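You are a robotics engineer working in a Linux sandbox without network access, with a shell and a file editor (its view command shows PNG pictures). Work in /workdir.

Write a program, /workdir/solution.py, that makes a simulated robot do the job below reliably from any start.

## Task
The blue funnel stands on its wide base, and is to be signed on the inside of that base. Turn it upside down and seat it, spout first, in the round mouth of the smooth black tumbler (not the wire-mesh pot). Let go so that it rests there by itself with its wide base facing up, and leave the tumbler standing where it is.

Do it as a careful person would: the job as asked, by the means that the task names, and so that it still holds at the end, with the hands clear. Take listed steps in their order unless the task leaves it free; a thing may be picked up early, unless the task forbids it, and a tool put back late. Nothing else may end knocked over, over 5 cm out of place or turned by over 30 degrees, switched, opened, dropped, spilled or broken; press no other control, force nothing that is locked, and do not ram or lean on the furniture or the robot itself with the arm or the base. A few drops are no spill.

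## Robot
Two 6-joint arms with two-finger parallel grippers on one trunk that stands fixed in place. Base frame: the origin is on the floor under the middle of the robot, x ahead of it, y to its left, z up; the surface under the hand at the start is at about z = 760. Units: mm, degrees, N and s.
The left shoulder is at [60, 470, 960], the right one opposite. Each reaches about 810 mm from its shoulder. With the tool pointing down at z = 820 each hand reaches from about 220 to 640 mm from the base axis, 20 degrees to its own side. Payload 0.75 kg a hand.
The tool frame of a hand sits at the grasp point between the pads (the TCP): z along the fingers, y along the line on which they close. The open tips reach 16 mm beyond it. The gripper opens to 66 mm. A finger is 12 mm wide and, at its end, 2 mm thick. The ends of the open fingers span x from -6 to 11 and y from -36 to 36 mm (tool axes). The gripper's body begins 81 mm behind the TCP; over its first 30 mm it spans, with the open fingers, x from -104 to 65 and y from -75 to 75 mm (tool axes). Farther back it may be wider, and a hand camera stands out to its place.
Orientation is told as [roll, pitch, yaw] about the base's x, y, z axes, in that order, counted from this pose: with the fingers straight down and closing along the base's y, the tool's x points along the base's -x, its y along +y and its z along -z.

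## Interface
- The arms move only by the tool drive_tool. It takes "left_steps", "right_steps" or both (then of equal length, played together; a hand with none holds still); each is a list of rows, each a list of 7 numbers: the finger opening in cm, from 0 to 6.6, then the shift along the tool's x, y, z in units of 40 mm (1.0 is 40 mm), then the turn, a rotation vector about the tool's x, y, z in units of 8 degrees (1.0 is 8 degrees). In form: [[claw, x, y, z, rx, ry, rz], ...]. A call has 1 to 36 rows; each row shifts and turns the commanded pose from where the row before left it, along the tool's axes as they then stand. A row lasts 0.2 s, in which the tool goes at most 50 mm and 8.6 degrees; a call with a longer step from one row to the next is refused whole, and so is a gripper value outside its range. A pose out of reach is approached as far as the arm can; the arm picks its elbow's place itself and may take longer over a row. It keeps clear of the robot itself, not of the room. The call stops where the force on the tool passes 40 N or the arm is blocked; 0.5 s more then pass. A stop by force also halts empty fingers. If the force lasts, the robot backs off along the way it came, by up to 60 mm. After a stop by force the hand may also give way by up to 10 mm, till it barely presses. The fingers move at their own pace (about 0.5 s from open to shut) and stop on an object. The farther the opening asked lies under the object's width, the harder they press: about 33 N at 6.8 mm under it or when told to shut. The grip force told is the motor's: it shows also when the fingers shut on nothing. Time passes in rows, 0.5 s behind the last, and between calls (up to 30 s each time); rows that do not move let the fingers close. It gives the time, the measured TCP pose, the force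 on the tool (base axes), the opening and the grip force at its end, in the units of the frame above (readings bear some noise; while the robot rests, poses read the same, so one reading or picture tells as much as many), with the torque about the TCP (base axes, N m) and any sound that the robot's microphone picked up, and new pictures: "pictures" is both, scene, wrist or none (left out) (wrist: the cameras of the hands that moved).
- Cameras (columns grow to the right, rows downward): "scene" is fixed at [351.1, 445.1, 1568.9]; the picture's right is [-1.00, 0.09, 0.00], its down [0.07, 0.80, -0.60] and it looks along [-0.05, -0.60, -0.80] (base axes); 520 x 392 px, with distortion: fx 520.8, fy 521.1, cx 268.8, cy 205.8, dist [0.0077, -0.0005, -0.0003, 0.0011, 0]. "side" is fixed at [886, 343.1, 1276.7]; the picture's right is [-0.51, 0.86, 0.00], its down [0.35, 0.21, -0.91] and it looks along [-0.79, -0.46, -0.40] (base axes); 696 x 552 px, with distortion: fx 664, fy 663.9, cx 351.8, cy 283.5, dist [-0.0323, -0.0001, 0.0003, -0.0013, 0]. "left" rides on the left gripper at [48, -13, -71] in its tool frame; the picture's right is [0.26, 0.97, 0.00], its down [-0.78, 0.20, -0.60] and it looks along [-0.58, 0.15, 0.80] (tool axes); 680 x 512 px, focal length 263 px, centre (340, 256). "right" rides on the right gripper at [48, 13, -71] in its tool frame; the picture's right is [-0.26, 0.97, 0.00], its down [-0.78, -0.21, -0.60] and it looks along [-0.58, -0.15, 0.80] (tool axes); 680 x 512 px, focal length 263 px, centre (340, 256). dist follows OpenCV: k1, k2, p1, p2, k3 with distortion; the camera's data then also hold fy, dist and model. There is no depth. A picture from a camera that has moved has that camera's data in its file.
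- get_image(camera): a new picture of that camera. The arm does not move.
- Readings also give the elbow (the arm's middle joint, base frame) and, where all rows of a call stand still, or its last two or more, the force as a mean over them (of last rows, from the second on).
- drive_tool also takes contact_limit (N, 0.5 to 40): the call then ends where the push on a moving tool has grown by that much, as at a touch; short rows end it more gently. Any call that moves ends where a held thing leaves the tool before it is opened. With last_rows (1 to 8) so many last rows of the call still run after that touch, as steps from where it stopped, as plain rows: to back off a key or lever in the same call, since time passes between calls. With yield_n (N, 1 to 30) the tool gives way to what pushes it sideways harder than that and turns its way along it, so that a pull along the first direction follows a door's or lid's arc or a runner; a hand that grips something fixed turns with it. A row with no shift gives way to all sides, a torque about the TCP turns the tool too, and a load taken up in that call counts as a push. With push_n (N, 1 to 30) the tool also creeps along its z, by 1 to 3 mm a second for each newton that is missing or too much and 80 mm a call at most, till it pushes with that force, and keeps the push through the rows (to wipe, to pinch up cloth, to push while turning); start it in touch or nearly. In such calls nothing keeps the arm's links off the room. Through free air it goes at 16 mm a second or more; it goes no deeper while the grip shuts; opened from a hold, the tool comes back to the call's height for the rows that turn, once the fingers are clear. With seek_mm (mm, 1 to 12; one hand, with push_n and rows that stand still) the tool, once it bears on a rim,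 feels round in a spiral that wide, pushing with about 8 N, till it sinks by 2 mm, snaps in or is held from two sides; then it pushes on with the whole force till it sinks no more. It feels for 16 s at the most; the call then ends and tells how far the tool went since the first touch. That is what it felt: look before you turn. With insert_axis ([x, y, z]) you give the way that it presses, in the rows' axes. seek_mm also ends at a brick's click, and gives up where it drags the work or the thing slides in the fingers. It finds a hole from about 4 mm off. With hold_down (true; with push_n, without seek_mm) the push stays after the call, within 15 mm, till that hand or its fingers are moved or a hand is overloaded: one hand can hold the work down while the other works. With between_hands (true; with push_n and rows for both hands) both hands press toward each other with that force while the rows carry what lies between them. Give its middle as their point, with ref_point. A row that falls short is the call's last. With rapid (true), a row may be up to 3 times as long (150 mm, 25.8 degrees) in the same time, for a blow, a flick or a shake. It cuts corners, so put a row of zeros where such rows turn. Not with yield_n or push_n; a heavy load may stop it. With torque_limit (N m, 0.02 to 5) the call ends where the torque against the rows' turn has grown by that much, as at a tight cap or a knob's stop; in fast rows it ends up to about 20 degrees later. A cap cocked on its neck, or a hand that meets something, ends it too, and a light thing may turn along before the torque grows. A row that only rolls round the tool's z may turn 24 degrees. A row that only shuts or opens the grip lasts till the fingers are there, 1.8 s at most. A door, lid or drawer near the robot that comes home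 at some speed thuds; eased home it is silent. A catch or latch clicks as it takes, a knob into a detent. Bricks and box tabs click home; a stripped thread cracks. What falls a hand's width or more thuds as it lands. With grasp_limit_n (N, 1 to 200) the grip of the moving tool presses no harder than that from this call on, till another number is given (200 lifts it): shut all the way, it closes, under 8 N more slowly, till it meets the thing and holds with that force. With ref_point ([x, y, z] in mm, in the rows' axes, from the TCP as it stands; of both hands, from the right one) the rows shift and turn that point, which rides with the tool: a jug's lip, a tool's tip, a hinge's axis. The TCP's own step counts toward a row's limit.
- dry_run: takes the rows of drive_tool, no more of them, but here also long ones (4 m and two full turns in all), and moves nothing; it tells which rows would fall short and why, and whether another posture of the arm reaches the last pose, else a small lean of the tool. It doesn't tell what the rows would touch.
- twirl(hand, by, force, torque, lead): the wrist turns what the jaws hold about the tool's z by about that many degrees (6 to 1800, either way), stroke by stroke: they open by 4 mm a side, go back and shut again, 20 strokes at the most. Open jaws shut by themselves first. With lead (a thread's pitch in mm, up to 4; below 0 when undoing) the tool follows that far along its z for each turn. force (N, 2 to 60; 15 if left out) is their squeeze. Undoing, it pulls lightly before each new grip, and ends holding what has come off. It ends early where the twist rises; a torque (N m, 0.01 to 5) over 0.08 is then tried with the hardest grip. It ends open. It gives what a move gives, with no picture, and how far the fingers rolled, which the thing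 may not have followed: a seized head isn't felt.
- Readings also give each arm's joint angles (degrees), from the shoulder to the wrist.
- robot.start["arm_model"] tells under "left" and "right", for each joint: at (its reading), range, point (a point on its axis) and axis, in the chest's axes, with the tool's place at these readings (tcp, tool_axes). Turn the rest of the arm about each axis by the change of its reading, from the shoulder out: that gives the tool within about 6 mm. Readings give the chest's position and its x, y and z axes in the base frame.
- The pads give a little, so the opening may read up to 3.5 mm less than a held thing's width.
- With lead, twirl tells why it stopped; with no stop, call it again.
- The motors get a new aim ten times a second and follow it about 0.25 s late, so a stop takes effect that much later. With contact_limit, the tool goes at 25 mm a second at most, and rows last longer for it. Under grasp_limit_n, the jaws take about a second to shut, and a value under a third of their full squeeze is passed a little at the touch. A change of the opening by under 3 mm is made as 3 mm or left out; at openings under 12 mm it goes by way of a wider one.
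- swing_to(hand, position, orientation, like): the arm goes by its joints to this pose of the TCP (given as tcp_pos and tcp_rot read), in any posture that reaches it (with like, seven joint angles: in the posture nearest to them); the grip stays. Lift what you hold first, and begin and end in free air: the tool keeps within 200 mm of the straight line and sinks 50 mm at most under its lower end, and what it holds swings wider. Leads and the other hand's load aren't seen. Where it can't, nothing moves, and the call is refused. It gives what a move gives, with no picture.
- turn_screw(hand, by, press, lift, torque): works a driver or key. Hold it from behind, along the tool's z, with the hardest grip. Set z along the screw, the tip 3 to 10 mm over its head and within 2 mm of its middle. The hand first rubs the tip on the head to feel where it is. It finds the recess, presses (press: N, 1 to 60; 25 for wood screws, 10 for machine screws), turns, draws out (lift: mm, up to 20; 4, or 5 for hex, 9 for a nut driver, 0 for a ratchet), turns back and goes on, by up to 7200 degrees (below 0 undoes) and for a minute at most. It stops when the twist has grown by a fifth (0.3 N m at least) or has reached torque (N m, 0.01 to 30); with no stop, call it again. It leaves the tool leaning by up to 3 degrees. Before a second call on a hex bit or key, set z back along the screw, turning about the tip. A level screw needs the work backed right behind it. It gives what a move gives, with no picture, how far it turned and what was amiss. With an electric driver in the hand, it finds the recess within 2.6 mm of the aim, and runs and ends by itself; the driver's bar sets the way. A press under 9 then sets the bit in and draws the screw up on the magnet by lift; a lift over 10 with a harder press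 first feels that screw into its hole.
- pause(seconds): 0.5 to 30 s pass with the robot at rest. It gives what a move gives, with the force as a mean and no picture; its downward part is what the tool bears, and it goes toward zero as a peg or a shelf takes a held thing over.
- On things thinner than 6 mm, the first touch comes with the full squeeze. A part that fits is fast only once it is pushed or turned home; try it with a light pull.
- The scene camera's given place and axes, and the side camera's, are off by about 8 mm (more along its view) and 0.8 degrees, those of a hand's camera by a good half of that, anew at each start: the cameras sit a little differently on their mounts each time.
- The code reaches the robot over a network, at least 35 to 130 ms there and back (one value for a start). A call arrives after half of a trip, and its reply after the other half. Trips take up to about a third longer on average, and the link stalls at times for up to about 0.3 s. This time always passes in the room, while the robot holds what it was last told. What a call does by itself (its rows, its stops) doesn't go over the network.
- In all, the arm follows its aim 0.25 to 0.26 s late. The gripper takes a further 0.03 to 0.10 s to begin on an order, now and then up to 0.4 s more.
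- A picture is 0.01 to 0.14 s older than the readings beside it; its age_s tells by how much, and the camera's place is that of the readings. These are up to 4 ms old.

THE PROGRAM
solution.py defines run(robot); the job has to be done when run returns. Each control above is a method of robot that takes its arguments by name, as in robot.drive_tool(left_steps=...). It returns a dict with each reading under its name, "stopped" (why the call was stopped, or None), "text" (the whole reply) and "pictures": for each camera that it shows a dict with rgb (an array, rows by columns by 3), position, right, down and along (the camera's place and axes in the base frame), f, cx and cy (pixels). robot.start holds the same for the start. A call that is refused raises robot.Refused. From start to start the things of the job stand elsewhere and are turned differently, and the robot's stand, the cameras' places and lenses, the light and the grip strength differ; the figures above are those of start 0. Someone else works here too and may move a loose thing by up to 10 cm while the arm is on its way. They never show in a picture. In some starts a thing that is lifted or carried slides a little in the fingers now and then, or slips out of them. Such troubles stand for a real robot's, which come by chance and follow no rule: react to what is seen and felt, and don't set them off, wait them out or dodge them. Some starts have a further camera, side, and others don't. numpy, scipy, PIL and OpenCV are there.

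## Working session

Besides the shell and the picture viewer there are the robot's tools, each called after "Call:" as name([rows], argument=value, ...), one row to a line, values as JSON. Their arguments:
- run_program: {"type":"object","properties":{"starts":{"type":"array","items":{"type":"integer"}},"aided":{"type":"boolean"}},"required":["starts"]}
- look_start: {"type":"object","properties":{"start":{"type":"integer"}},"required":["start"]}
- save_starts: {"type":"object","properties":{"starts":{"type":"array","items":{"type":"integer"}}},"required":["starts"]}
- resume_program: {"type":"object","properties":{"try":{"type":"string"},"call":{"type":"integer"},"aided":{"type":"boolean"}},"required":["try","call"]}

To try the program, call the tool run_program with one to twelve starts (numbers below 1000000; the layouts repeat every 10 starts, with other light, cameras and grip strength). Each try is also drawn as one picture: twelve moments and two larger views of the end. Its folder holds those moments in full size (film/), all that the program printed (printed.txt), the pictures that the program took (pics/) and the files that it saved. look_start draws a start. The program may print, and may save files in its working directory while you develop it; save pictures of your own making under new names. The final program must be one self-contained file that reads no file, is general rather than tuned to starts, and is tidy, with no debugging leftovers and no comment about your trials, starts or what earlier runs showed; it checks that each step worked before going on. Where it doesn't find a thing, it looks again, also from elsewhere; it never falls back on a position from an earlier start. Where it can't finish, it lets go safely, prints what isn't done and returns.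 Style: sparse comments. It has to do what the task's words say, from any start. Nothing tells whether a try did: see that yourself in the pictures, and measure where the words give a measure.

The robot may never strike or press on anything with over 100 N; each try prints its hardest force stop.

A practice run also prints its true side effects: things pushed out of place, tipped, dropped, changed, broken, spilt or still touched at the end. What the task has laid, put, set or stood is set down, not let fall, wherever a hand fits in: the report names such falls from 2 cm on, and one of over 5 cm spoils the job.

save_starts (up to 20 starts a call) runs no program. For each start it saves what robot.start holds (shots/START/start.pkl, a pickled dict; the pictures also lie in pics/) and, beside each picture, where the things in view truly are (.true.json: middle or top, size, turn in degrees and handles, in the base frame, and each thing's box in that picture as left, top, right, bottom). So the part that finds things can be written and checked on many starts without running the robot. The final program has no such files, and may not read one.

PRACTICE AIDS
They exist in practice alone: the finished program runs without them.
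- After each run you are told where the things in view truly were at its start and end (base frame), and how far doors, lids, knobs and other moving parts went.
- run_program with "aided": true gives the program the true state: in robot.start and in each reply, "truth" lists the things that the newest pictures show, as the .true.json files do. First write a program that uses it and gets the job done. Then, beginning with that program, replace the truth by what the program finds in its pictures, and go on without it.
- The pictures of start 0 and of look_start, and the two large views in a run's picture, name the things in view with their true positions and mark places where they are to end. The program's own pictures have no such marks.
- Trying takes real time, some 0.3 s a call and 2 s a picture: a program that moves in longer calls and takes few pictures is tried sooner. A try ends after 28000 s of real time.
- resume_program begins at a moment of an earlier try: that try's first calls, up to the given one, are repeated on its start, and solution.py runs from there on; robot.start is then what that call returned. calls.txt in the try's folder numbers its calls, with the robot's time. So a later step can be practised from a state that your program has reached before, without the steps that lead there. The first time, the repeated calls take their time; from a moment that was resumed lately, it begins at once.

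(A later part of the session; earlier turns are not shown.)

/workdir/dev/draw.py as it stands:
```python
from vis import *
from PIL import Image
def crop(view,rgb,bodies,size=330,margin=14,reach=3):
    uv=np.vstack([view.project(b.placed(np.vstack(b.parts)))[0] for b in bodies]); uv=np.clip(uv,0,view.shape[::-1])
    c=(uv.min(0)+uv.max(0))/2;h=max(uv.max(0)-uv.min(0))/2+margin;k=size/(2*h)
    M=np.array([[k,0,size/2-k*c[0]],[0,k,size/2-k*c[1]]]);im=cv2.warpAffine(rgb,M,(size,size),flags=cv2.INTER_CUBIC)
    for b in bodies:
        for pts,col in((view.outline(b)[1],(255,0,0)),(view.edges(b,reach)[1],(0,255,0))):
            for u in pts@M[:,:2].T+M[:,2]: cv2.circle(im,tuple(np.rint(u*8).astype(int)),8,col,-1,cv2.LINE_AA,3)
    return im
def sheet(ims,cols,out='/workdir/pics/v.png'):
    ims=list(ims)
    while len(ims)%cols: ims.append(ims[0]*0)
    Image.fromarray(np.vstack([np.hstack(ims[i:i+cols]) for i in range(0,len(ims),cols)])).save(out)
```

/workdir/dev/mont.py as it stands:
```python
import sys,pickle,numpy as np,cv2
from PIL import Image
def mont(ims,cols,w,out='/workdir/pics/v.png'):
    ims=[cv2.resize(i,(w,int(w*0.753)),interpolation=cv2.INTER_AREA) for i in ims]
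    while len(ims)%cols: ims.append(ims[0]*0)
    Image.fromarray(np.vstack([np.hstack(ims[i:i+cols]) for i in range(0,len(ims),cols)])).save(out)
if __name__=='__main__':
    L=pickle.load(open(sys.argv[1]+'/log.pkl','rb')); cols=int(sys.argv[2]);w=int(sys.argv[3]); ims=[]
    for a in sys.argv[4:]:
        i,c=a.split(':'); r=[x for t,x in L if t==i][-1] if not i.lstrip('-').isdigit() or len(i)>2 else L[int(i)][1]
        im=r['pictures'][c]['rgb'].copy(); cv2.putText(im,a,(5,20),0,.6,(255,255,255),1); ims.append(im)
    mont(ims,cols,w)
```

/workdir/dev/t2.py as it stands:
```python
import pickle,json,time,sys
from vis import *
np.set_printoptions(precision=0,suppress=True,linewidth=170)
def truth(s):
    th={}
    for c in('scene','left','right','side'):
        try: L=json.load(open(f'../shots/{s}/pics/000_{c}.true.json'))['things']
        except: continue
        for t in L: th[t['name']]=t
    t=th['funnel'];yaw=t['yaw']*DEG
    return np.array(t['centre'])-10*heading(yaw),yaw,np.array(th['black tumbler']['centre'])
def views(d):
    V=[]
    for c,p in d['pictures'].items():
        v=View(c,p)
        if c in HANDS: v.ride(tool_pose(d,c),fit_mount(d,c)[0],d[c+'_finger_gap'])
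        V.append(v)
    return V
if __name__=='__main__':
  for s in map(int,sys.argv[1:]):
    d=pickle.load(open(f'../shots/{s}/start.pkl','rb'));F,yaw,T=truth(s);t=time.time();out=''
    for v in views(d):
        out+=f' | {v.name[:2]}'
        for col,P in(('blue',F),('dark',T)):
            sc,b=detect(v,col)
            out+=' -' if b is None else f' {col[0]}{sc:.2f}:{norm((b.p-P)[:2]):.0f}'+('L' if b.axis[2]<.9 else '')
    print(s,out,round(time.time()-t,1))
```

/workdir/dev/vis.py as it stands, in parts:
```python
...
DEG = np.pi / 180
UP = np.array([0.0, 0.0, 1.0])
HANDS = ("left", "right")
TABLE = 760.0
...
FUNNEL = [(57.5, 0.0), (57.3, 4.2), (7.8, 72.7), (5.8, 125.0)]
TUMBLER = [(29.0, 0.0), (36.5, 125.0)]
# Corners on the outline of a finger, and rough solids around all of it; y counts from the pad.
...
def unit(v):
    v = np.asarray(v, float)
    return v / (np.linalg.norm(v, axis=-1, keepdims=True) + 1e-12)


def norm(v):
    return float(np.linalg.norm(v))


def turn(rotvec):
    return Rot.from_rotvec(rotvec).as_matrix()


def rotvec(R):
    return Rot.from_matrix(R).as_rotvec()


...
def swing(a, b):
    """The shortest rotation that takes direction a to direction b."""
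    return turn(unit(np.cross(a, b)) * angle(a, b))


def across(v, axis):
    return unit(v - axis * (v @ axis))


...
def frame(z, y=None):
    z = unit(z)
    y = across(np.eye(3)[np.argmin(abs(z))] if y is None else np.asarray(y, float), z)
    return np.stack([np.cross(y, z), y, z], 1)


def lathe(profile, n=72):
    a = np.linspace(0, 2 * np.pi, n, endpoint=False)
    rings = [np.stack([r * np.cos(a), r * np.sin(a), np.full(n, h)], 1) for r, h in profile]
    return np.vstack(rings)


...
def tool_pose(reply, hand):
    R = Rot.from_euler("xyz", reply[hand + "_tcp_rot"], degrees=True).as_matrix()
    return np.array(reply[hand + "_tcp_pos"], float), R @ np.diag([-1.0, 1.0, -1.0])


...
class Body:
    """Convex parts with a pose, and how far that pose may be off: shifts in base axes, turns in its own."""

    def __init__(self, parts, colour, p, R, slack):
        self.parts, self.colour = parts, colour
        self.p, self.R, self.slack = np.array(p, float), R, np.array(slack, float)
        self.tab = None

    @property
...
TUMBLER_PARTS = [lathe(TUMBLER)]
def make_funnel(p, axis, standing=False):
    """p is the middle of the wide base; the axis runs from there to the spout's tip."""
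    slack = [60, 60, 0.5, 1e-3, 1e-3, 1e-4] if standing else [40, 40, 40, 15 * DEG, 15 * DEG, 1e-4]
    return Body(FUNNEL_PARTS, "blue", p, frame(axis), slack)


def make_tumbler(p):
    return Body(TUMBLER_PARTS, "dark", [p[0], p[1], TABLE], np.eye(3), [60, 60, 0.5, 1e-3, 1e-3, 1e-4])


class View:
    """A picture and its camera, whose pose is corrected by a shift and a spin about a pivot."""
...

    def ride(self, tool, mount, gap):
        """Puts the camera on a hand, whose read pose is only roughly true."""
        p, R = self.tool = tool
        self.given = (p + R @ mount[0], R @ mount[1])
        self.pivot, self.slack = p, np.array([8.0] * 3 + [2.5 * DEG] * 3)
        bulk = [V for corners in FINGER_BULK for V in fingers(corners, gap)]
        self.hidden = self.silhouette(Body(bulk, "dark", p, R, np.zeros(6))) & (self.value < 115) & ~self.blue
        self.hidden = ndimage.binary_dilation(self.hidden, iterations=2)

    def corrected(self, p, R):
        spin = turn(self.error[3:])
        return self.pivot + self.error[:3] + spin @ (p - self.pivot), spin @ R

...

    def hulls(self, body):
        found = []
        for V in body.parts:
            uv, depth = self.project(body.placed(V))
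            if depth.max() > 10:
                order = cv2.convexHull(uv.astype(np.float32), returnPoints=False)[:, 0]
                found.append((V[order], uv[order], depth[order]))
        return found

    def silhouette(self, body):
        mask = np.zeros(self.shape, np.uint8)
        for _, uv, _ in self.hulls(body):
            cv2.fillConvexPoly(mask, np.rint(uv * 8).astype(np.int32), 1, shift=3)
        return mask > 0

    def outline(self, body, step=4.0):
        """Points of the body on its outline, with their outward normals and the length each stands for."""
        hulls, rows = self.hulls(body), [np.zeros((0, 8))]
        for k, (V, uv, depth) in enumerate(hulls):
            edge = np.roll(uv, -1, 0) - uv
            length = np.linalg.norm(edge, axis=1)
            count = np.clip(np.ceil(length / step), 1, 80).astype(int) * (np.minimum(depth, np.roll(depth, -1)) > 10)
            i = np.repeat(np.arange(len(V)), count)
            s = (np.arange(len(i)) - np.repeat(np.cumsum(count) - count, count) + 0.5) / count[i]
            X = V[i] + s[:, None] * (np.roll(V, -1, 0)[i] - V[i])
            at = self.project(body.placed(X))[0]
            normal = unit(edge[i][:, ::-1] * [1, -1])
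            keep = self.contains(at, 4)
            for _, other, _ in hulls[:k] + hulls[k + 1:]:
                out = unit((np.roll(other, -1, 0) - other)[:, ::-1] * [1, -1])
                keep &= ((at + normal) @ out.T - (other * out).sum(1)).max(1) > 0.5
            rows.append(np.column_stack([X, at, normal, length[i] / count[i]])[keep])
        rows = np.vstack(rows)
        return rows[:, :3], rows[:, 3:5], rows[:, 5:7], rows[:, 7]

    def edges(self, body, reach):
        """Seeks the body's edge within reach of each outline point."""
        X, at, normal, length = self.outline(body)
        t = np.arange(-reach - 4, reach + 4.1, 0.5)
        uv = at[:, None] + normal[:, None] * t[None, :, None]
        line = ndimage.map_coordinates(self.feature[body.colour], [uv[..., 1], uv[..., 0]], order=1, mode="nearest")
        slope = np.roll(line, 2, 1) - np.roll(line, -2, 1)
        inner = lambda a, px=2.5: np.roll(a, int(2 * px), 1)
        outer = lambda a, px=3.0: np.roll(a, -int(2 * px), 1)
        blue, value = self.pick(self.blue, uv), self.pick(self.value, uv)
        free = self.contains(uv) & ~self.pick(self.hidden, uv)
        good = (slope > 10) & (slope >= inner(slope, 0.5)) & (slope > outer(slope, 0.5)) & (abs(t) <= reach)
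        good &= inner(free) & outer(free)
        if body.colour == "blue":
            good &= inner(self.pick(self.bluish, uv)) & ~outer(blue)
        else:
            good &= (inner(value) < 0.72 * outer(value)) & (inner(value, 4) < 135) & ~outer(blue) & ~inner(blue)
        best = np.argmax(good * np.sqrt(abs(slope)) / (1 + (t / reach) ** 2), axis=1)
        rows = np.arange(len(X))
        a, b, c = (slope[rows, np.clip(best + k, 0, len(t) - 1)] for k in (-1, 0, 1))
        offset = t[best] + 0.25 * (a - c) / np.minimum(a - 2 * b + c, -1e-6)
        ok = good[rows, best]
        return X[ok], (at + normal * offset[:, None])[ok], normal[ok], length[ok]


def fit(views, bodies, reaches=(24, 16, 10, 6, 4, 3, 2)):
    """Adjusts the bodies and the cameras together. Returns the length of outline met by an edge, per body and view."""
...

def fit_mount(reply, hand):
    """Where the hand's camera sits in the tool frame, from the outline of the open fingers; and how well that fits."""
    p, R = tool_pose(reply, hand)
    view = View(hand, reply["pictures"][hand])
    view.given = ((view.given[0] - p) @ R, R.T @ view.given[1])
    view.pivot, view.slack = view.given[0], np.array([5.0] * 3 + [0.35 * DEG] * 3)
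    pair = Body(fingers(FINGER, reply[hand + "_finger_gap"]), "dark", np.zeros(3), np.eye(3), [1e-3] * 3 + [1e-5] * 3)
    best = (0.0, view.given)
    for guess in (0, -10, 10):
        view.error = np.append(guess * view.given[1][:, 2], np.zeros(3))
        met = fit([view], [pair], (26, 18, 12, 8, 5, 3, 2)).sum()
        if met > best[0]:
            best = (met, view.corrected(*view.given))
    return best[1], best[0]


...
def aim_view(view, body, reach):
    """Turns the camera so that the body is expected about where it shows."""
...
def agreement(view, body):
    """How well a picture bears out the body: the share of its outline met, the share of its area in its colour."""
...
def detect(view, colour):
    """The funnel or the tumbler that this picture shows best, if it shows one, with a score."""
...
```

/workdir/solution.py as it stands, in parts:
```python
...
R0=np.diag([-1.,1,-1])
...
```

View /workdir/pics/v.png

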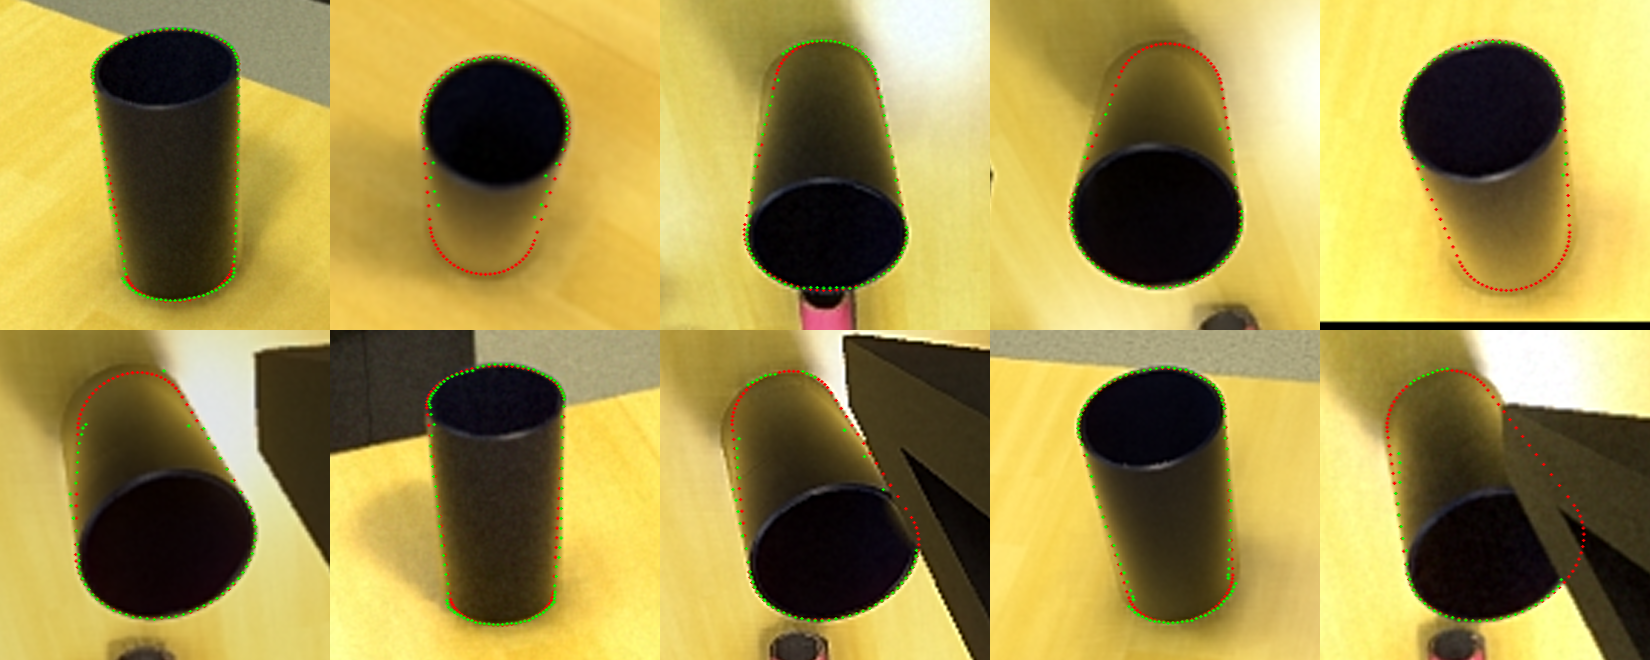

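```bash
cd /workdir/dev; python3 - <<'E'
s=open('vis.py').read()
s=s.replace("TUMBLER = [(29.0, 0.0), (36.5, 125.0)]","TUMBLER = [(31.0, 0.0), (36.5, 125.0)]\nMOUTH = 34.3")
s=s.replace("""        self.tab = None
""","""        self.hole = hole
""").replace("def __init__(self, parts, colour, p, R, slack):","def __init__(self, parts, colour, p, R, slack, hole=None):")
s=s.replace("""    return Body(TUMBLER_PARTS, "dark", [p[0], p[1], TABLE], np.eye(3), [60, 60, 0.5, 1e-3, 1e-3, 1e-4])""",
"""    mouth = lathe([(MOUTH, TUMBLER[1][1])])
    return Body(TUMBLER_PARTS, "dark", [p[0], p[1], TABLE], np.eye(3), [60, 60, 0.5, 1e-3, 1e-3, 1e-4], mouth)""")
s=s.replace("""    def hulls(self, body):
        found = []
        for V in body.parts:""","""    def hulls(self, body, parts):
        found = []
        for V in parts:""").replace("for _, uv, _ in self.hulls(body):","for _, uv, _ in self.hulls(body, body.parts):")
s=s.replace("""        hulls, rows = self.hulls(body), [np.zeros((0, 8))]
        for k, (V, uv, depth) in enumerate(hulls):""","""        hulls, rows = self.hulls(body, body.parts), [np.zeros((0, 8))]
        holes = [] if body.hole is None else self.hulls(body, [body.hole])
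        for k, (V, uv, depth) in enumerate(hulls + holes):""")
s=s.replace("""                keep &= ((at + normal) @ out.T - (other * out).sum(1)).max(1) > 0.5
""","""                beyond = ((at + normal) @ out.T - (other * out).sum(1)).max(1)
                keep &= beyond > 0.5 if k < len(hulls) else beyond < -4
""")
s=s.replace("""            good &= (inner(value) < 0.72 * outer(value)) & (inner(value, 4) < 135) & ~outer(blue) & ~inner(blue)
""","""            good &= (inner(value) < 0.72 * outer(value, 1.5)) & (inner(value, 4) < 135) & ~outer(blue) & ~inner(blue)
            good &= slope > 0.36 * (inner(line, 4) - outer(line, 4))
""")
open('vis.py','w').write(s)
E
cat > arm.py <<'E'


# ---------------------------------------------------------------- arms

class Arm:
    """One arm's kinematics, and what it was last told."""

    def __init__(self, name, start):
        model = start["arm_model"][name]
        chest, axes = np.array(start["chest position"], float), np.array(start["chest axes"], float)
        self.name = name
        self.used = [i for i, a in enumerate(model["axis"]) if np.any(a)]
        self.axes = unit(np.array(model["axis"])[self.used] @ axes)
        self.points = np.array(model["point"])[self.used] @ axes + chest
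        self.zero = np.array(model["at"])[self.used] * DEG
        self.range = np.array(model["range"])[self.used] * DEG
        tool = np.array(model["tool_axes"]) @ axes
        self.tool = (np.array(model["tcp"]) @ axes + chest, frame(tool[2], tool[1]))
        self.shoulder = self.points[1]
        self.aim = tool_pose(start, name)
        self.opening = min(66.0, start[name + "_finger_gap"])
        self.mount = None

    def forward(self, q):
        R, t, axes, points = np.eye(3), np.zeros(3), [], []
        for axis, point, step in zip(self.axes, self.points, turn(self.axes * (q - self.zero)[:, None])):
            axes.append(R @ axis)
            points.append(R @ point + t)
            R, t = R @ step, t + R @ (point - step @ point)
        p = R @ self.tool[0] + t
        return p, R @ self.tool[1], np.vstack([np.cross(axes, p - np.array(points)).T, 200 * np.array(axes).T])

    def inverse(self, pose, q):
        for _ in range(12):
            p, R, J = self.forward(q)
            miss = np.append(pose[0] - p, 200 * rotvec(pose[1] @ R.T))
            if norm(miss) < 1:
                break
            q = q + np.clip(np.linalg.solve(J.T @ J + 100 * np.eye(6), J.T @ miss), -0.4, 0.4)
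        return q, norm(miss)

    def strain(self, poses, q):
        """How near a way comes to joint limits, full stretch or a straight wrist (over 100: not to be had)."""
        worst = 0.0
        for pose in poses:
            q, miss = self.inverse(pose, q)
            room = np.minimum(q - self.range[:, 0], self.range[:, 1] - q)
            if miss > 3 or room.min() < 2 * DEG:
                return 1000.0, q
            tight = np.append(room, [q[2] - 15 * DEG, abs(q[4]) - 5 * DEG])
            worst = max(worst, float((np.maximum(0, 25 * DEG - tight) ** 2).sum() / (10 * DEG) ** 2))
        return worst, q


def way(start, goal, mm=40.0, deg=12.0, spin=0.0, ref=np.zeros(3)):
    """Poses from start to goal. The tool's point ref goes straight; spin is the part of the turn made about the vertical."""
    (p0, R0), (p1, R1) = start, goal
    rest = rotvec(turn(-spin * UP) @ R1 @ R0.T)
    a, b = p0 + R0 @ ref, p1 + R1 @ ref
    swept = np.hypot(norm(rest), spin) if abs(unit(rest)[2]) < 0.1 else norm(rest) + abs(spin)
    n = int(max(1, np.ceil((norm(b - a) + swept * norm(ref)) / mm), np.ceil(swept / (deg * DEG))))
    poses = []
    for s in np.arange(1, n + 1) / n:
        R = turn(s * spin * UP) @ turn(s * rest) @ R0
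        poses.append((a + s * (b - a) - R @ ref, R))
    return poses


class Rig:
    """The robot: moves by poses, and hands out views."""

    def __init__(self, robot):
        self.robot, self.reply = robot, robot.start
        self.arms = {hand: Arm(hand, robot.start) for hand in HANDS}
        self.fixed = [name for name in robot.start["pictures"] if name not in HANDS]

    def pose(self, hand):
        return tool_pose(self.reply, hand)

    def joints(self, hand):
        return np.array(self.reply[hand + "_joint angles"])[self.arms[hand].used] * DEG

    def gap(self, hand):
        return self.reply[hand + "_finger_gap"]

    def play(self, hand, poses, rest=0, **options):
        """Drives the hand through the poses. False where the robot stopped it."""
        arm = self.arms[hand]
        poses = list(poses)
        poses += [poses[-1] if poses else arm.aim] * rest
        for first in range(0, len(poses), 36):
            rows = []
            for p, R in poses[first:first + 36]:
                shift, spin = (p - arm.aim[0]) @ arm.aim[1] / 40, rotvec(arm.aim[1].T @ R) / (8 * DEG)
                rows.append([round(float(x), 5) for x in (arm.opening / 10, *shift, *spin)])
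                arm.aim = (p, R)
            self.reply = self.robot.drive_tool(**{hand + "_steps": rows}, **options)
            if self.reply["stopped"]:
                arm.aim = self.pose(hand)
                return False
        return True

    def go(self, hand, goal, mm=35.0, deg=7.0, rest=1, spin=0.0, ref=np.zeros(3), **options):
        return self.play(hand, way(self.arms[hand].aim, goal, mm, deg, spin, ref), rest, **options)

    def nudge(self, hand, shift, spin=np.eye(3), mm=10.0, deg=4.0, **options):
        """Moves the command by a shift and a turn in base axes, so that the joints' lag carries over."""
        p, R = self.arms[hand].aim
        return self.go(hand, (p + shift, spin @ R), mm, deg, **options)

    def grip(self, hand, opening, rest=2, **options):
        self.arms[hand].opening = opening
        return self.play(hand, [], rest, **options)

    def view(self, name, reply=None):
        reply = reply or self.robot.get_image(camera=name)
        view = View(name, reply["pictures"][name])
        if name in HANDS:
            view.ride(tool_pose(reply, name), self.arms[name].mount, reply[name + "_finger_gap"])
        return view
E
cat > dbg.py <<'E'


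# ---- development only
import pickle, time
np.set_printoptions(precision=1, suppress=True, linewidth=200)
class Spy:
    def __init__(s, robot):
        s.r = robot; s.start = robot.start; s.Refused = robot.Refused; s.n = 0
        s.f = open('log.pkl', 'wb'); pickle.dump(('start', {}, robot.start), s.f)
    def __getattr__(s, name):
        def call(**kw):
            r = getattr(s.r, name)(**kw); s.n += 1
            pickle.dump((name, kw, r), s.f); s.f.flush()
            for h in HANDS:
                if h + '_steps' in kw and name == 'drive_tool':
                    print(f"  #{s.n} t{r['t']} {h[0]} n{len(kw[h+'_steps'])} p{np.array(r[h+'_tcp_pos']).round()} q{np.array(r[h+'_joint angles'])[[0,1,3,4,5,6]].round()} F{np.array(r[h+'_force']).round()} gap {r[h+'_finger_gap']}/{r[h+'_grasp_force']}", r['stopped'] or '', r.get('sound', ''))
            if name == 'get_image': print(f"  #{s.n} {kw['camera']}")
            return r
        return call
def truth(r, name='funnel'):
    for t in r.get('truth', []):
        if t['name'] == name: return {k: v for k, v in t.items() if k in ('centre', 'yaw', 'tilt', 'foot_top_z')}
E
cat > e2.py <<'E'
SLANT=np.arctan2(FUNNEL[1][0]-FUNNEL[2][0],FUNNEL[2][1]-FUNNEL[1][1])
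def rim_grip(f,u,depth=6):
    u=across(u,f.axis); z=f.axis*np.cos(SLANT)-u*np.sin(SLANT); n=f.axis*np.sin(SLANT)+u*np.cos(SLANT)
    return f.p+u*56.3+f.axis*4.2+z*depth, z, n
def rel(v,f):
    p,R=v.corrected(*v.tool); return (f.p-p)@R, f.axis@R
def run(robot):
    robot=Spy(robot); g=Rig(robot)
    for h in HANDS: g.arms[h].mount=fit_mount(robot.start,h)[0]
    V=[g.view(c,robot.start) for c in robot.start['pictures']]
    f=max((detect(v,'blue') for v in V),key=lambda x:x[0])[1]; t=max((detect(v,'dark') for v in V),key=lambda x:x[0])[1]
    print(f.p,t.p)
    Rd=frame(-UP,[0,1,0]); L,Rr=HANDS
    g.go(L,(f.p+UP*200,Rd))
    for h in(150,125,95,None):
        v=g.view(L); aim_view(v,f,40); print(fit([v],[f]),agreement(v,f)); p,R=v.corrected(*v.tool)
        print('err',v.error[:3],v.error[3:]/DEG,'rel',*rel(v,f),f.p)
        if h is None: break
        S=swing(R[:,2],-UP); g.nudge(L,f.p+UP*h-(S@R)@[2.7,0,0]-p,S)
    g.grip(L,0)
    def held(h,tag,names):
        V=[g.view(n) for n in names]; 
        for v in V[1:]: aim_view(v,f,40)
        m=fit(V,[f]); print(tag,m,[np.round(agreement(v,f),2) for v in V],'world',f.p,f.axis.round(2)*100,truth(robot.get_image(camera='scene')))
        for v in V:
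            if v.tool: a,b=rel(v,f); print('    rel',v.name,a,b*100,'err',v.error[:3],v.error[3:]/DEG)
        return V
    def carry(v,h):
        a,b=rel(v,f); return a,b
    def predict(h,ab):
        p,R=g.pose(h); return make_funnel(p+R@ab[0],R@ab[1])
    ab=rel(v,f); f=predict(L,ab); V=held(L,'gripped',[L]); ab=rel(V[0],f)
    g.nudge(L,UP*130,mm=20); f=predict(L,ab); V=held(L,'lifted',[L]); ab=rel(V[0],f)
    H=np.array([450,60,960.]); Rh=turn([-90*DEG,0,0])@Rd
    g.go(Rr,(np.array([400,-150,1100.]),Rd))
    g.go(L,(H-Rh@ab[0],Rh),mm=25,deg=6); f=predict(L,ab); V=held(L,'turned',[L,'side','scene']); ab=rel(V[0],f)
    p,z,n=rim_grip(f,UP); Rg=frame(z,n)
    if Rg[1,1]<0: Rg=frame(z,-n)
    g.go(Rr,(p-90*z,Rg))
    for back in(45,18,0,None):
        f=predict(L,ab); V=held(L,'approach',[L,Rr]); p0,R0=V[1].corrected(*V[1].tool)
        p,z,n=rim_grip(f,UP); Rg=frame(z,n*np.sign(n@R0[:,1])); p=p-Rg[:,0]*2.7
        print('   left',(p-p0)@R0,rotvec(R0.T@Rg)/DEG)
        if back is None: break
        g.nudge(Rr,p-back*z-p0,Rg@R0.T)
    g.grip(Rr,0); V=held(L,'both',[L,Rr,'side','scene'])
    g.grip(L,66); V=held(L,'released',[L,Rr,'side','scene']); ab=rel(V[1],f)
    g.nudge(L,-g.pose(L)[1][:,2]*90,mm=20); f=predict(Rr,ab); V=held(L,'away',[Rr,L,'side','scene'])
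E
cat vis.py arm.py dbg.py e2.py > ../solution.py; python3 t2.py 2 6 10 12 17
```

```text
2  | sc b0.97:12 d0.65:15 | ri - d1.07:19 | le b0.91:16 - | si b1.04:5 d0.75:3 3.1
6  | sc b0.98:10 - | ri b0.68:29 d0.74:8 | le b0.93:4 - | si b0.65:12 d0.91:3 3.8
10  | sc b0.65:20 d0.76:8 | ri - d0.62:8 | le b0.71:1 d0.51:2 | si b0.93:16 d1.11:13 4.2
12  | sc b0.97:7 - | ri - d0.87:17 | le b0.86:16 - | si b1.04:22 d1.17:14 2.4
17  | sc b0.65:6 d0.84:7 | ri - d0.57:2 | le b0.80:15 - | si b0.52:4 d1.12:6 5.6
```

Call:
run_program(starts=[2], aided=true)

```text
start 2: the program crashed; ended at 6 s after 2 calls; force stops 0; side effects: none; picture: runs/003_start2/film.png
truly, at the start (base frame, mm): funnel middle [473.0, 220.0, 822.0], turned 114.0 degrees; black tumbler middle [480.0, -50.0, 823.0], turned 90.0 degrees
truly, at the end (base frame, mm): funnel middle [473.0, 220.0, 822.0], turned 114.0 degrees; black tumbler middle [480.0, -50.0, 823.0], turned 90.0 degrees; spare slat middle [605.0, 270.0, 762.0], turned 91.0 degrees; scrap board middle [665.0, 270.0, 766.0], turned 88.0 degrees; bamboo skewer middle [724.0, 259.0, 761.0], turned 90.0 degrees; bamboo skewer middle [739.0, 241.0, 761.0], turned 89.0 degrees; bamboo skewer middle [754.0, 242.0, 761.0], turned 89.0 degrees; pencil middle [440.0, 510.0, 764.0], turned 110.0 degrees; bamboo skewer middle [769.0, 238.0, 761.0], turned 90.0 degrees; bamboo skewer middle [784.0, 248.0, 761.0], turned 90.0 degrees; marker pen middle [511.0, 545.0, 769.0], turned -76.0 degrees; bamboo skewer middle [798.0, 261.0, 761.0], turned 90.0 degrees; bamboo skewer middle [813.0, 245.0, 761.0], turned 91.0 degrees; sanding block middle [630.0, 530.0, 775.0], turned 105.0 degrees; bamboo skewer middle [828.0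, 245.0, 761.0], turned 92.0 degrees; marker cap middle [499.0, 594.0, 769.0], turned -76.0 degrees
[476.3 215.4 760. ] [479.3 -69.4 760. ]
  #1 t5.4 l n8 p[473. 216. 961.] q[32. 27. 71.  0. 83. 31.] F[-16.   9.  -2.] gap 66.0/0.1  
  #2 left
Traceback (most recent call last):
  File "solution.py", line 574, in run
    v=g.view(L); aim_view(v,f,40); print(fit([v],[f]),agreement(v,f)); p,R=v.corrected(*v.tool)
  File "solution.py", line 535, in view
    view.ride(tool_pose(reply, name), self.arms[name].mount, reply[name + "_finger_gap"])
              ~~~~~~~~~^^^^^^^^^^^^^
  File "solution.py", line 80, in tool_pose
    R = Rot.from_euler("xyz", reply[hand + "_tcp_rot"], degrees=True).as_matrix()
                              ~~~~~^^^^^^^^^^^^^^^^^^^
KeyError: 'left_tcp_rot'
```

```bash
cd /workdir/dev; python3 - <<'E'
s=open('vis.py').read()
s=s.replace('''    def ride(self, tool, mount, gap):
        """Puts the camera on a hand, whose read pose is only roughly true."""
        p, R = self.tool = tool
''','''    def ride(self, nominal, mount, gap):
        """Puts the camera on a hand, whose read pose is only roughly true."""
        R = self.given[1] @ nominal[1].T
        p = self.given[0] - R @ nominal[0]
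        self.tool = (p, R)
''')
s=s.replace('''def fit_mount(reply, hand):
    """Where the hand's camera sits in the tool frame, from the outline of the open fingers; and how well that fits."""
    p, R = tool_pose(reply, hand)
    view = View(hand, reply["pictures"][hand])
    view.given = ((view.given[0] - p) @ R, R.T @ view.given[1])
''','''def nominal_mount(reply, hand):
    p, R = tool_pose(reply, hand)
    picture = reply["pictures"][hand]
    return (picture["position"] - p) @ R, R.T @ frame(picture["along"], picture["down"])


def fit_mount(reply, hand):
    """Where the hand's camera sits in the tool frame, from the outline of the open fingers; and how well that fits."""
    view = View(hand, reply["pictures"][hand])
    view.given = nominal_mount(reply, hand)
''')
open('vis.py','w').write(s)
s=open('arm.py').read()
s=s.replace("self.mount = None","self.nominal = self.mount = nominal_mount(start, name)")
s=s.replace("""view.ride(tool_pose(reply, name), self.arms[name].mount, reply[name + "_finger_gap"])""","""view.ride(self.arms[name].nominal, self.arms[name].mount, self.gap(name))""")
open('arm.py','w').write(s)
s=open('t2.py').read()
s=s.replace("v.ride(tool_pose(d,c),","v.ride(nominal_mount(d,c),")
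open('t2.py','w').write(s)
E
cat vis.py arm.py dbg.py e2.py > ../solution.py; wc -l vis.py
```

```text
423 vis.py
```

Call:
run_program(starts=[2], aided=true)

```text
start 2: the program ran to its end; ended at 36 s after 54 calls; force stops 0; side effects: funnel is still touched; picture: runs/004_start2/film.png
truly, at the start (base frame, mm): funnel middle [473.0, 220.0, 822.0], turned 114.0 degrees; black tumbler middle [480.0, -50.0, 823.0], turned 90.0 degrees
truly, at the end (base frame, mm): funnel middle [435.0, 108.0, 935.0], turned -170.0 degrees; black tumbler middle [480.0, -50.0, 823.0], turned 90.0 degrees; spare slat middle [605.0, 270.0, 762.0], turned 91.0 degrees; scrap board middle [665.0, 270.0, 766.0], turned 88.0 degrees; pencil middle [440.0, 510.0, 764.0], turned 110.0 degrees; bamboo skewer middle [724.0, 259.0, 761.0], turned 90.0 degrees; bamboo skewer middle [739.0, 241.0, 761.0], turned 89.0 degrees; marker pen middle [511.0, 545.0, 769.0], turned -76.0 degrees; bamboo skewer middle [754.0, 242.0, 761.0], turned 89.0 degrees; bamboo skewer middle [769.0, 238.0, 761.0], turned 90.0 degrees; bamboo skewer middle [784.0, 248.0, 761.0], turned 90.0 degrees; sanding block middle [630.0, 530.0, 775.0], turned 105.0 degrees; bamboo skewer middle [798.0, 261.0, 761.0], turned 90.0 degrees; marker cap middle [499.0, 594.0, 769.0], turned -76.0 degrees; bamboo skewer middle [813.0, 245.0, 761.0], turned 91.0 degrees; bamboo skewer middle [828.0, 245.0, 761.0], turned 92.0 degrees
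truly, parts that move: stapler arm turns from 0 (shut) to 9 (open) degrees: -0 at the start, -0 to -0 on the way, -0 at the end; binder clip handle turns from 0 (shut) to 42 (open) degrees: -0 at the start, -0 to -0 on the way, -0 at the end
1028.0]}
    rel left [ 0.7 -1.  94.2] [ -7.7   2.8 -99.7] err [-4.5 -7.5 -1. ] [ 4.  -0.5 -0.9]
    rel right [  0.4 -42.6  40.3] [-0.5 58.9 80.8] err [4.7 7.8 1.3] [-3.3 -0.9  0.2]
   left [-2.7  5.3 16.5] [-0.3 -0.   0.4]
  #33 t28.3 r n3 p[ 446.   50. 1008.] q[43. 34. 69. 59. 43. 16.] F[-17. -16.  -2.] gap 66.0/0.0  
  #34 left
  #35 right
  #36 scene
approach [[331.8 506.2]] [array([0.4, 0.9]), array([0.6, 1. ])] world [446.1  51.4 955.3] [10. 99.  4.] {'centre': [434.0, 113.0, 939.0], 'yaw': 173.0, 'tilt': 87, 'foot_top_z': [850.0, 1028.0]}
    rel left [ 0.7 -0.9 94.3] [-10.2   3.4 -99.4] err [-5.5 -7.6 -0.4] [ 4.3 -0.2 -0.1]
    rel right [  4.8 -47.5  23.1] [ 0.4 59.2 80.6] err [5.7 7.8 0.8] [-3.8 -0.7 -0.7]
   left [ 2.2  0.4 -0.9] [-0.5  0.2 -0.1]
  #37 t30.3 r n2 p[ 446.   51. 1009.] q[43. 34. 68. 59. 43. 16.] F[-15. -15.  -1.] gap 5.5/22.2  
  #38 left
  #39 right
  #40 side
  #41 scene
  #42 scene
both [[285.2 415.1 194.1  57.6]] [array([0.4, 1. ]), array([0.5, 1. ]), array([0.5, 1. ]), array([0.3, 1. ])] world [448.3  51.1 957.5] [ -2. 100.  -0.] {'centre': [435.0, 113.0, 939.0], 'yaw': 179.0, 'tilt': 89, 'foot_top_z': [854.0, 1025.0]}
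    rel left [-2.3 -3.2 93.4] [  4.3   3.1 -99.9] err [-4.4 -8.6 -4.4] [ 2.   0.  -1.2]
    rel right [  1.9 -46.8  21.5] [ 4.3 55.7 82.9] err [4.3 7.7 0.6] [-3.7 -1.1  4.3]
  #43 t32.3 l n2 p[452. 152. 964.] q[ 17.  32. 106. 103.  79. -49.] F[-2.  0.  4.] gap 66.0/0.0  
  #44 left
  #45 right
  #46 side
  #47 scene
  #48 scene
released [[316.7 460.5 225.5  80.5]] [array([0.5, 1. ]), array([0.5, 1. ]), array([0.6, 1. ]), array([0.4, 1. ])] world [445.8  46.  959.2] [ -3. 100.  -6.] {'centre': [435.0, 107.0, 935.0], 'yaw': -170.0, 'tilt': 94, 'foot_top_z': [847.0, 1023.0]}
    rel left [-1.8 -4.4 99.4] [ 10.6   7.2 -99.2] err [-0.9 -7.9 -5.9] [ 0.8 -0.3 -4.5]
    rel right [  1.7 -49.   16.9] [ 4.1 49.6 86.7] err [3.3 6.9 1.5] [-3.2  0.7  4.7]
  #49 t34.8 l n6 p[453. 240. 950.] q[  4.  32. 110.  94.  88. -50.] F[13. -2. -9.] gap 66.0/0.1  
  #50 right
  #51 left
  #52 side
  #53 scene
  #54 scene
away [[437.2 251.5 225.7  83.9]] [array([0.5, 1. ]), array([0.6, 1. ]), array([0.6, 1. ]), array([0.4, 1. ])] world [448.6  46.6 959.3] [ -3. 100.  -6.] {'centre': [435.0, 108.0, 935.0], 'yaw': -170.0, 'tilt': 94, 'foot_top_z': [847.0, 1023.0]}
    rel right [  2.  -49.   16.9] [ 4.  49.2 87. ] err [5.6 7.1 1.7] [-2.9  0.   4.6]
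    rel left [ -3.9 -23.2 185.7] [  4.3   9.6 -99.4] err [-4.6 -8.4 -6.2] [ 2.3 -0.1 -1.2]
```

```bash
cd /workdir/dev; head -42 ../runs/004_start2/printed.txt | grep -v '^  #[0-9]* [a-z]*$' | cut -c1-230; cat > lg.py <<'E'
import sys,pickle,glob,numpy as np,cv2
from mont import mont
def load(run):
    d=glob.glob(f'/workdir/runs/{int(run):03d}_*')[0]; f=open(d+'/log.pkl','rb'); L=[]
    while True:
        try: L.append(pickle.load(f))
        except EOFError: return L
if __name__=='__main__':
    L=load(sys.argv[1]); ims=[]
    for a in sys.argv[4:]:
        i,_,c=a.partition(':'); P=L[int(i)][2]['pictures']; im=P[c or list(P)[0]]['rgb'].copy(); cv2.putText(im,a,(5,22),0,.7,(255,255,255),2); ims.append(im)
    mont(ims,int(sys.argv[2]),int(sys.argv[3]))
E
python3 lg.py 4 3 540 10 35 38 39 40 50 51 52 53
```

```text
[476.3 215.4 760. ] [479.3 -69.4 760. ]
  #1 t4.1 l n8 p[474. 217. 962.] q[31. 27. 70.  0. 83. 31.] F[-16.   9.  -2.] gap 66.0/0.1  
[[381.2]] (np.float64(0.9043408909611549), np.float64(0.994869571500831))
err [-0.   0.  -2.6] [-0.3 -3.4  0.1] rel [  7.9  -0.5 199.1] [-0.1 -0.  -1. ] [476.8 215.2 760. ]
  #3 t6.0 l n6 p[482. 212. 916.] q[31. 32. 71.  1. 79. 30.] F[ 0. -2.  5.] gap 66.0/0.1  
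[[439.4]] (np.float64(0.8658841426349319), np.float64(0.9725949037961519))
err [ 0.  -0.  -3.1] [-0.1 -3.2 -0. ] rel [  7.    4.3 152.4] [-0. -0. -1.] [476.2 216.3 760. ]
  #5 t7.6 l n4 p[479. 215. 890.] q[31. 33. 75.  2. 75. 30.] F[-2.  0.  4.] gap 66.0/0.1  
[[455.9]] (np.float64(0.789922461200491), np.float64(0.9413229769091139))
err [ 0.  -0.  -3.6] [-0.1 -2.9  0.1] rel [  3.1   1.9 126.3] [ 0. -0. -1.] [475.9 216.7 760. ]
  #7 t9.4 l n5 p[478. 217. 857.] q[31. 35. 77.  2. 71. 30.] F[-1. -0.  5.] gap 66.0/0.1  
[[445.9]] (np.float64(0.5920375850628528), np.float64(0.9380164000873008))
err [ 0.  -0.  -3.4] [-0.4 -2.3 -0.1] rel [ 0.2 -0.1 94. ] [ 0. -0. -1.] [475.8 216.8 760. ]
  #9 t11.0 l n2 p[479. 217. 856.] q[31. 35. 77.  2. 70. 30.] F[ 6. -5.  8.] gap 17.4/21.5  
gripped [[476.3]] [array([0.6, 1. ])] world [472.4 216.7 763.5] [  4.  -0. 100.] {'centre': [473.0, 219.0, 822.0], 'yaw': 114.0, 'tilt': 0, 'foot_top_z': [760.0, 885.0]}
    rel left [ 1.  -0.4 93. ] [   1.6   -0.1 -100. ] err [ 0.   0.  -0.1] [ 0.  -0.   0.2]
  #12 t13.5 l n8 p[477. 218. 965.] q[31. 31. 63.  2. 91. 30.] F[-2. -0. -9.] gap 17.4/21.1  
lifted [[487.9]] [array([0.7, 1. ])] world [467.9 219.2 872.1] [  7.  -2. 100.] {'centre': [471.0, 222.0, 931.0], 'yaw': 115.0, 'tilt': 2, 'foot_top_z': [866.0, 997.0]}
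    rel left [ 0.3 -0.7 93.2] [   2.2    0.2 -100. ] err [-0.  0.  0.] [0.  0.  0.2]
  #15 t15.5 r n6 p[ 403. -150. 1091.] q[ 43.  27.  46.   0. 109.  43.] F[ -6.  -4. -11.] gap 66.0/0.0  
  #16 t19.5 l n17 p[454. 152. 965.] q[ 17.  31. 106. 103.  79. -49.] F[ 3. -1.  5.] gap 17.4/22.2  
turned [[327.5 327.4 127.2]] [array([0.4, 1. ]), array([0.9, 1. ]), array([0.7, 1. ])] world [449.   55.6 953. ] [  0. 100.   5.] {'centre': [435.0, 113.0, 940.0], 'yaw': 173.0, 'tilt': 87, 'foot_top_z': [851.0, 1029.0]}
    rel left [ 0.7 -0.9 93.9] [   0.4    0.8 -100. ] err [-3.  -4.  -5.9] [ 3.4  0.2 -0.5]
  #21 t22.7 r n10 p[ 448.  -14. 1065.] q[36. 26. 70. 55. 56. 15.] F[2. 1. 7.] gap 66.0/0.0  
approach [[338.9 437.4]] [array([0.4, 0.9]), array([0.8, 1. ])] world [446.2  52.3 957. ] [10. 99.  4.] {'centre': [434.0, 113.0, 940.0], 'yaw': 173.0, 'tilt': 87, 'foot_top_z': [851.0, 1029.0]}
    rel left [ 0.7 -0.9 94.9] [-10.1   3.3 -99.4] err [-5.5 -6.2  0.3] [ 4.3 -0.2 -0.3]
    rel right [  9.2 -51.  111.1] [-9.3 61.2 78.5] err [5.8 6.4 0.1] [-3.3 -0.6 -1.1]
```

View /workdir/pics/v.png

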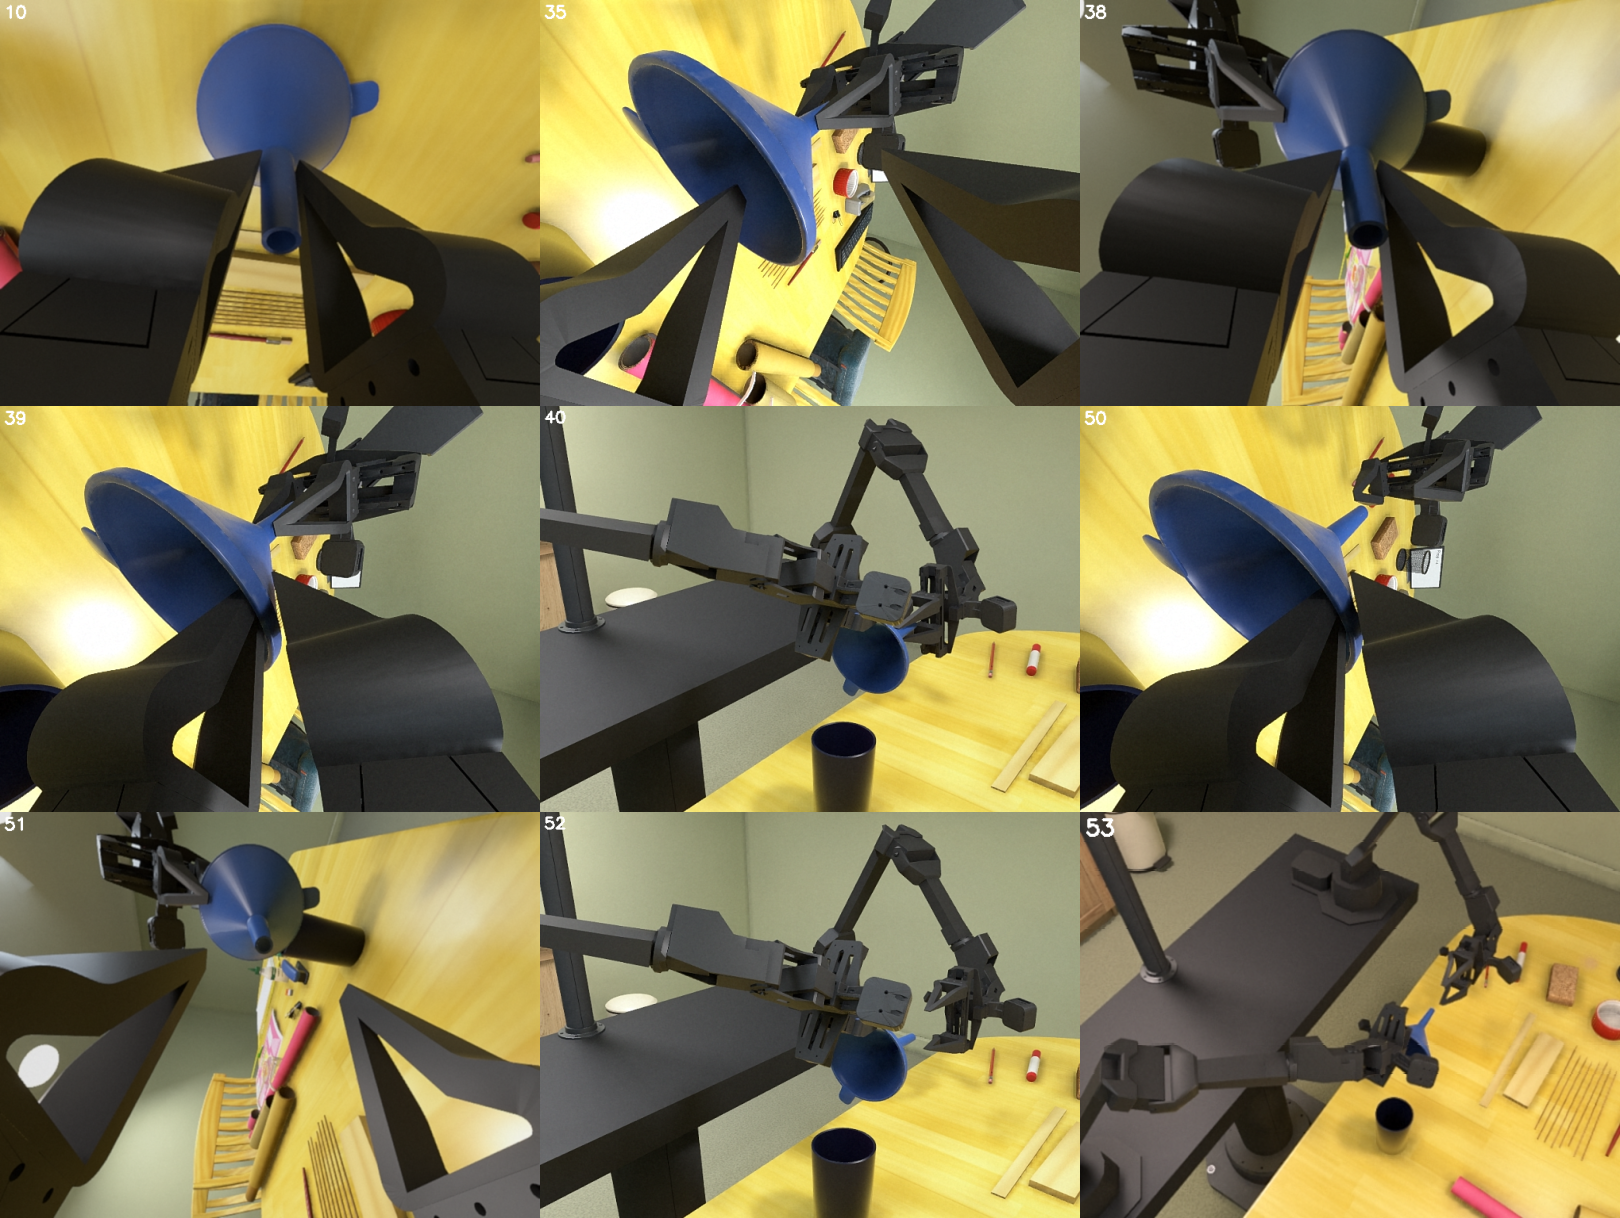

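```bash
cd /workdir/dev; cat > off.py <<'E'
import sys
exec(open('/workdir/dev/vis.py').read()); exec(open('/workdir/dev/arm.py').read())
from lg import load
import draw
np.set_printoptions(precision=1,suppress=True,linewidth=170)
class Replay:
    def __init__(s,run):
        s.L=load(run); s.start=s.L[0][2]; s.rig=Rig(s)
        for h in HANDS: s.rig.arms[h].mount=fit_mount(s.start,h)[0]
    def view(s,i,name=None):
        s.rig.reply=[r for n,k,r in s.L[:i+1] if 'left_tcp_pos' in r][-1]
        P=s.L[i][2]['pictures']; name=name or list(P)[0]; v=s.rig.view(name,s.L[i][2]); v.rgb=P[name]['rgb']; return v
def rel(v,f):
    p,R=v.corrected(*v.tool); return (f.p-p)@R, 100*f.axis@R
E
cat > t4.py <<'E'
from off import *
R=Replay(4);ims=[]
for i,p,a in[(13,[468,219,872],UP),(17,[452,58,958],[0,1,0]),(34,[452,58,958],[0,1,0]),(35,[446,50,955],[0,1,0]),(50,[446,46,955],[0,1,0]),(51,[450,50,960],[0,1,0])]:
    v=R.view(i);f=make_funnel(p,np.array(a,float));aim_view(v,f,40);m=fit([v],[f]);print(i,m,*rel(v,f))
    im=v.rgb.copy();im=(255*(im/255.)**.7).astype(np.uint8);im[v.blue^ndimage.binary_erosion(v.blue)]=(255,255,255)
    ims.append(draw.crop(v,im,[f],520))
draw.sheet(ims,3)
E
python3 t4.py
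```

```text
13 [[491.8]] [ 0.3 -0.7 93.3] [   2.2    0.2 -100. ]
17 [[328.]] [ 0.7 -0.9 94.1] [  -1.1    1.2 -100. ]
34 [[340.9]] [ 0.8 -1.  94.9] [-14.1   4.4 -98.9]
35 [[503.7]] [  4.9 -47.5  23. ] [ 0.3 59.3 80.5]
50 [[441.3]] [  2.  -49.   16.9] [ 3.9 49.2 87. ]
51 [[253.6]] [ -4.  -23.1 183.2] [ -0.6   5.  -99.9]
```

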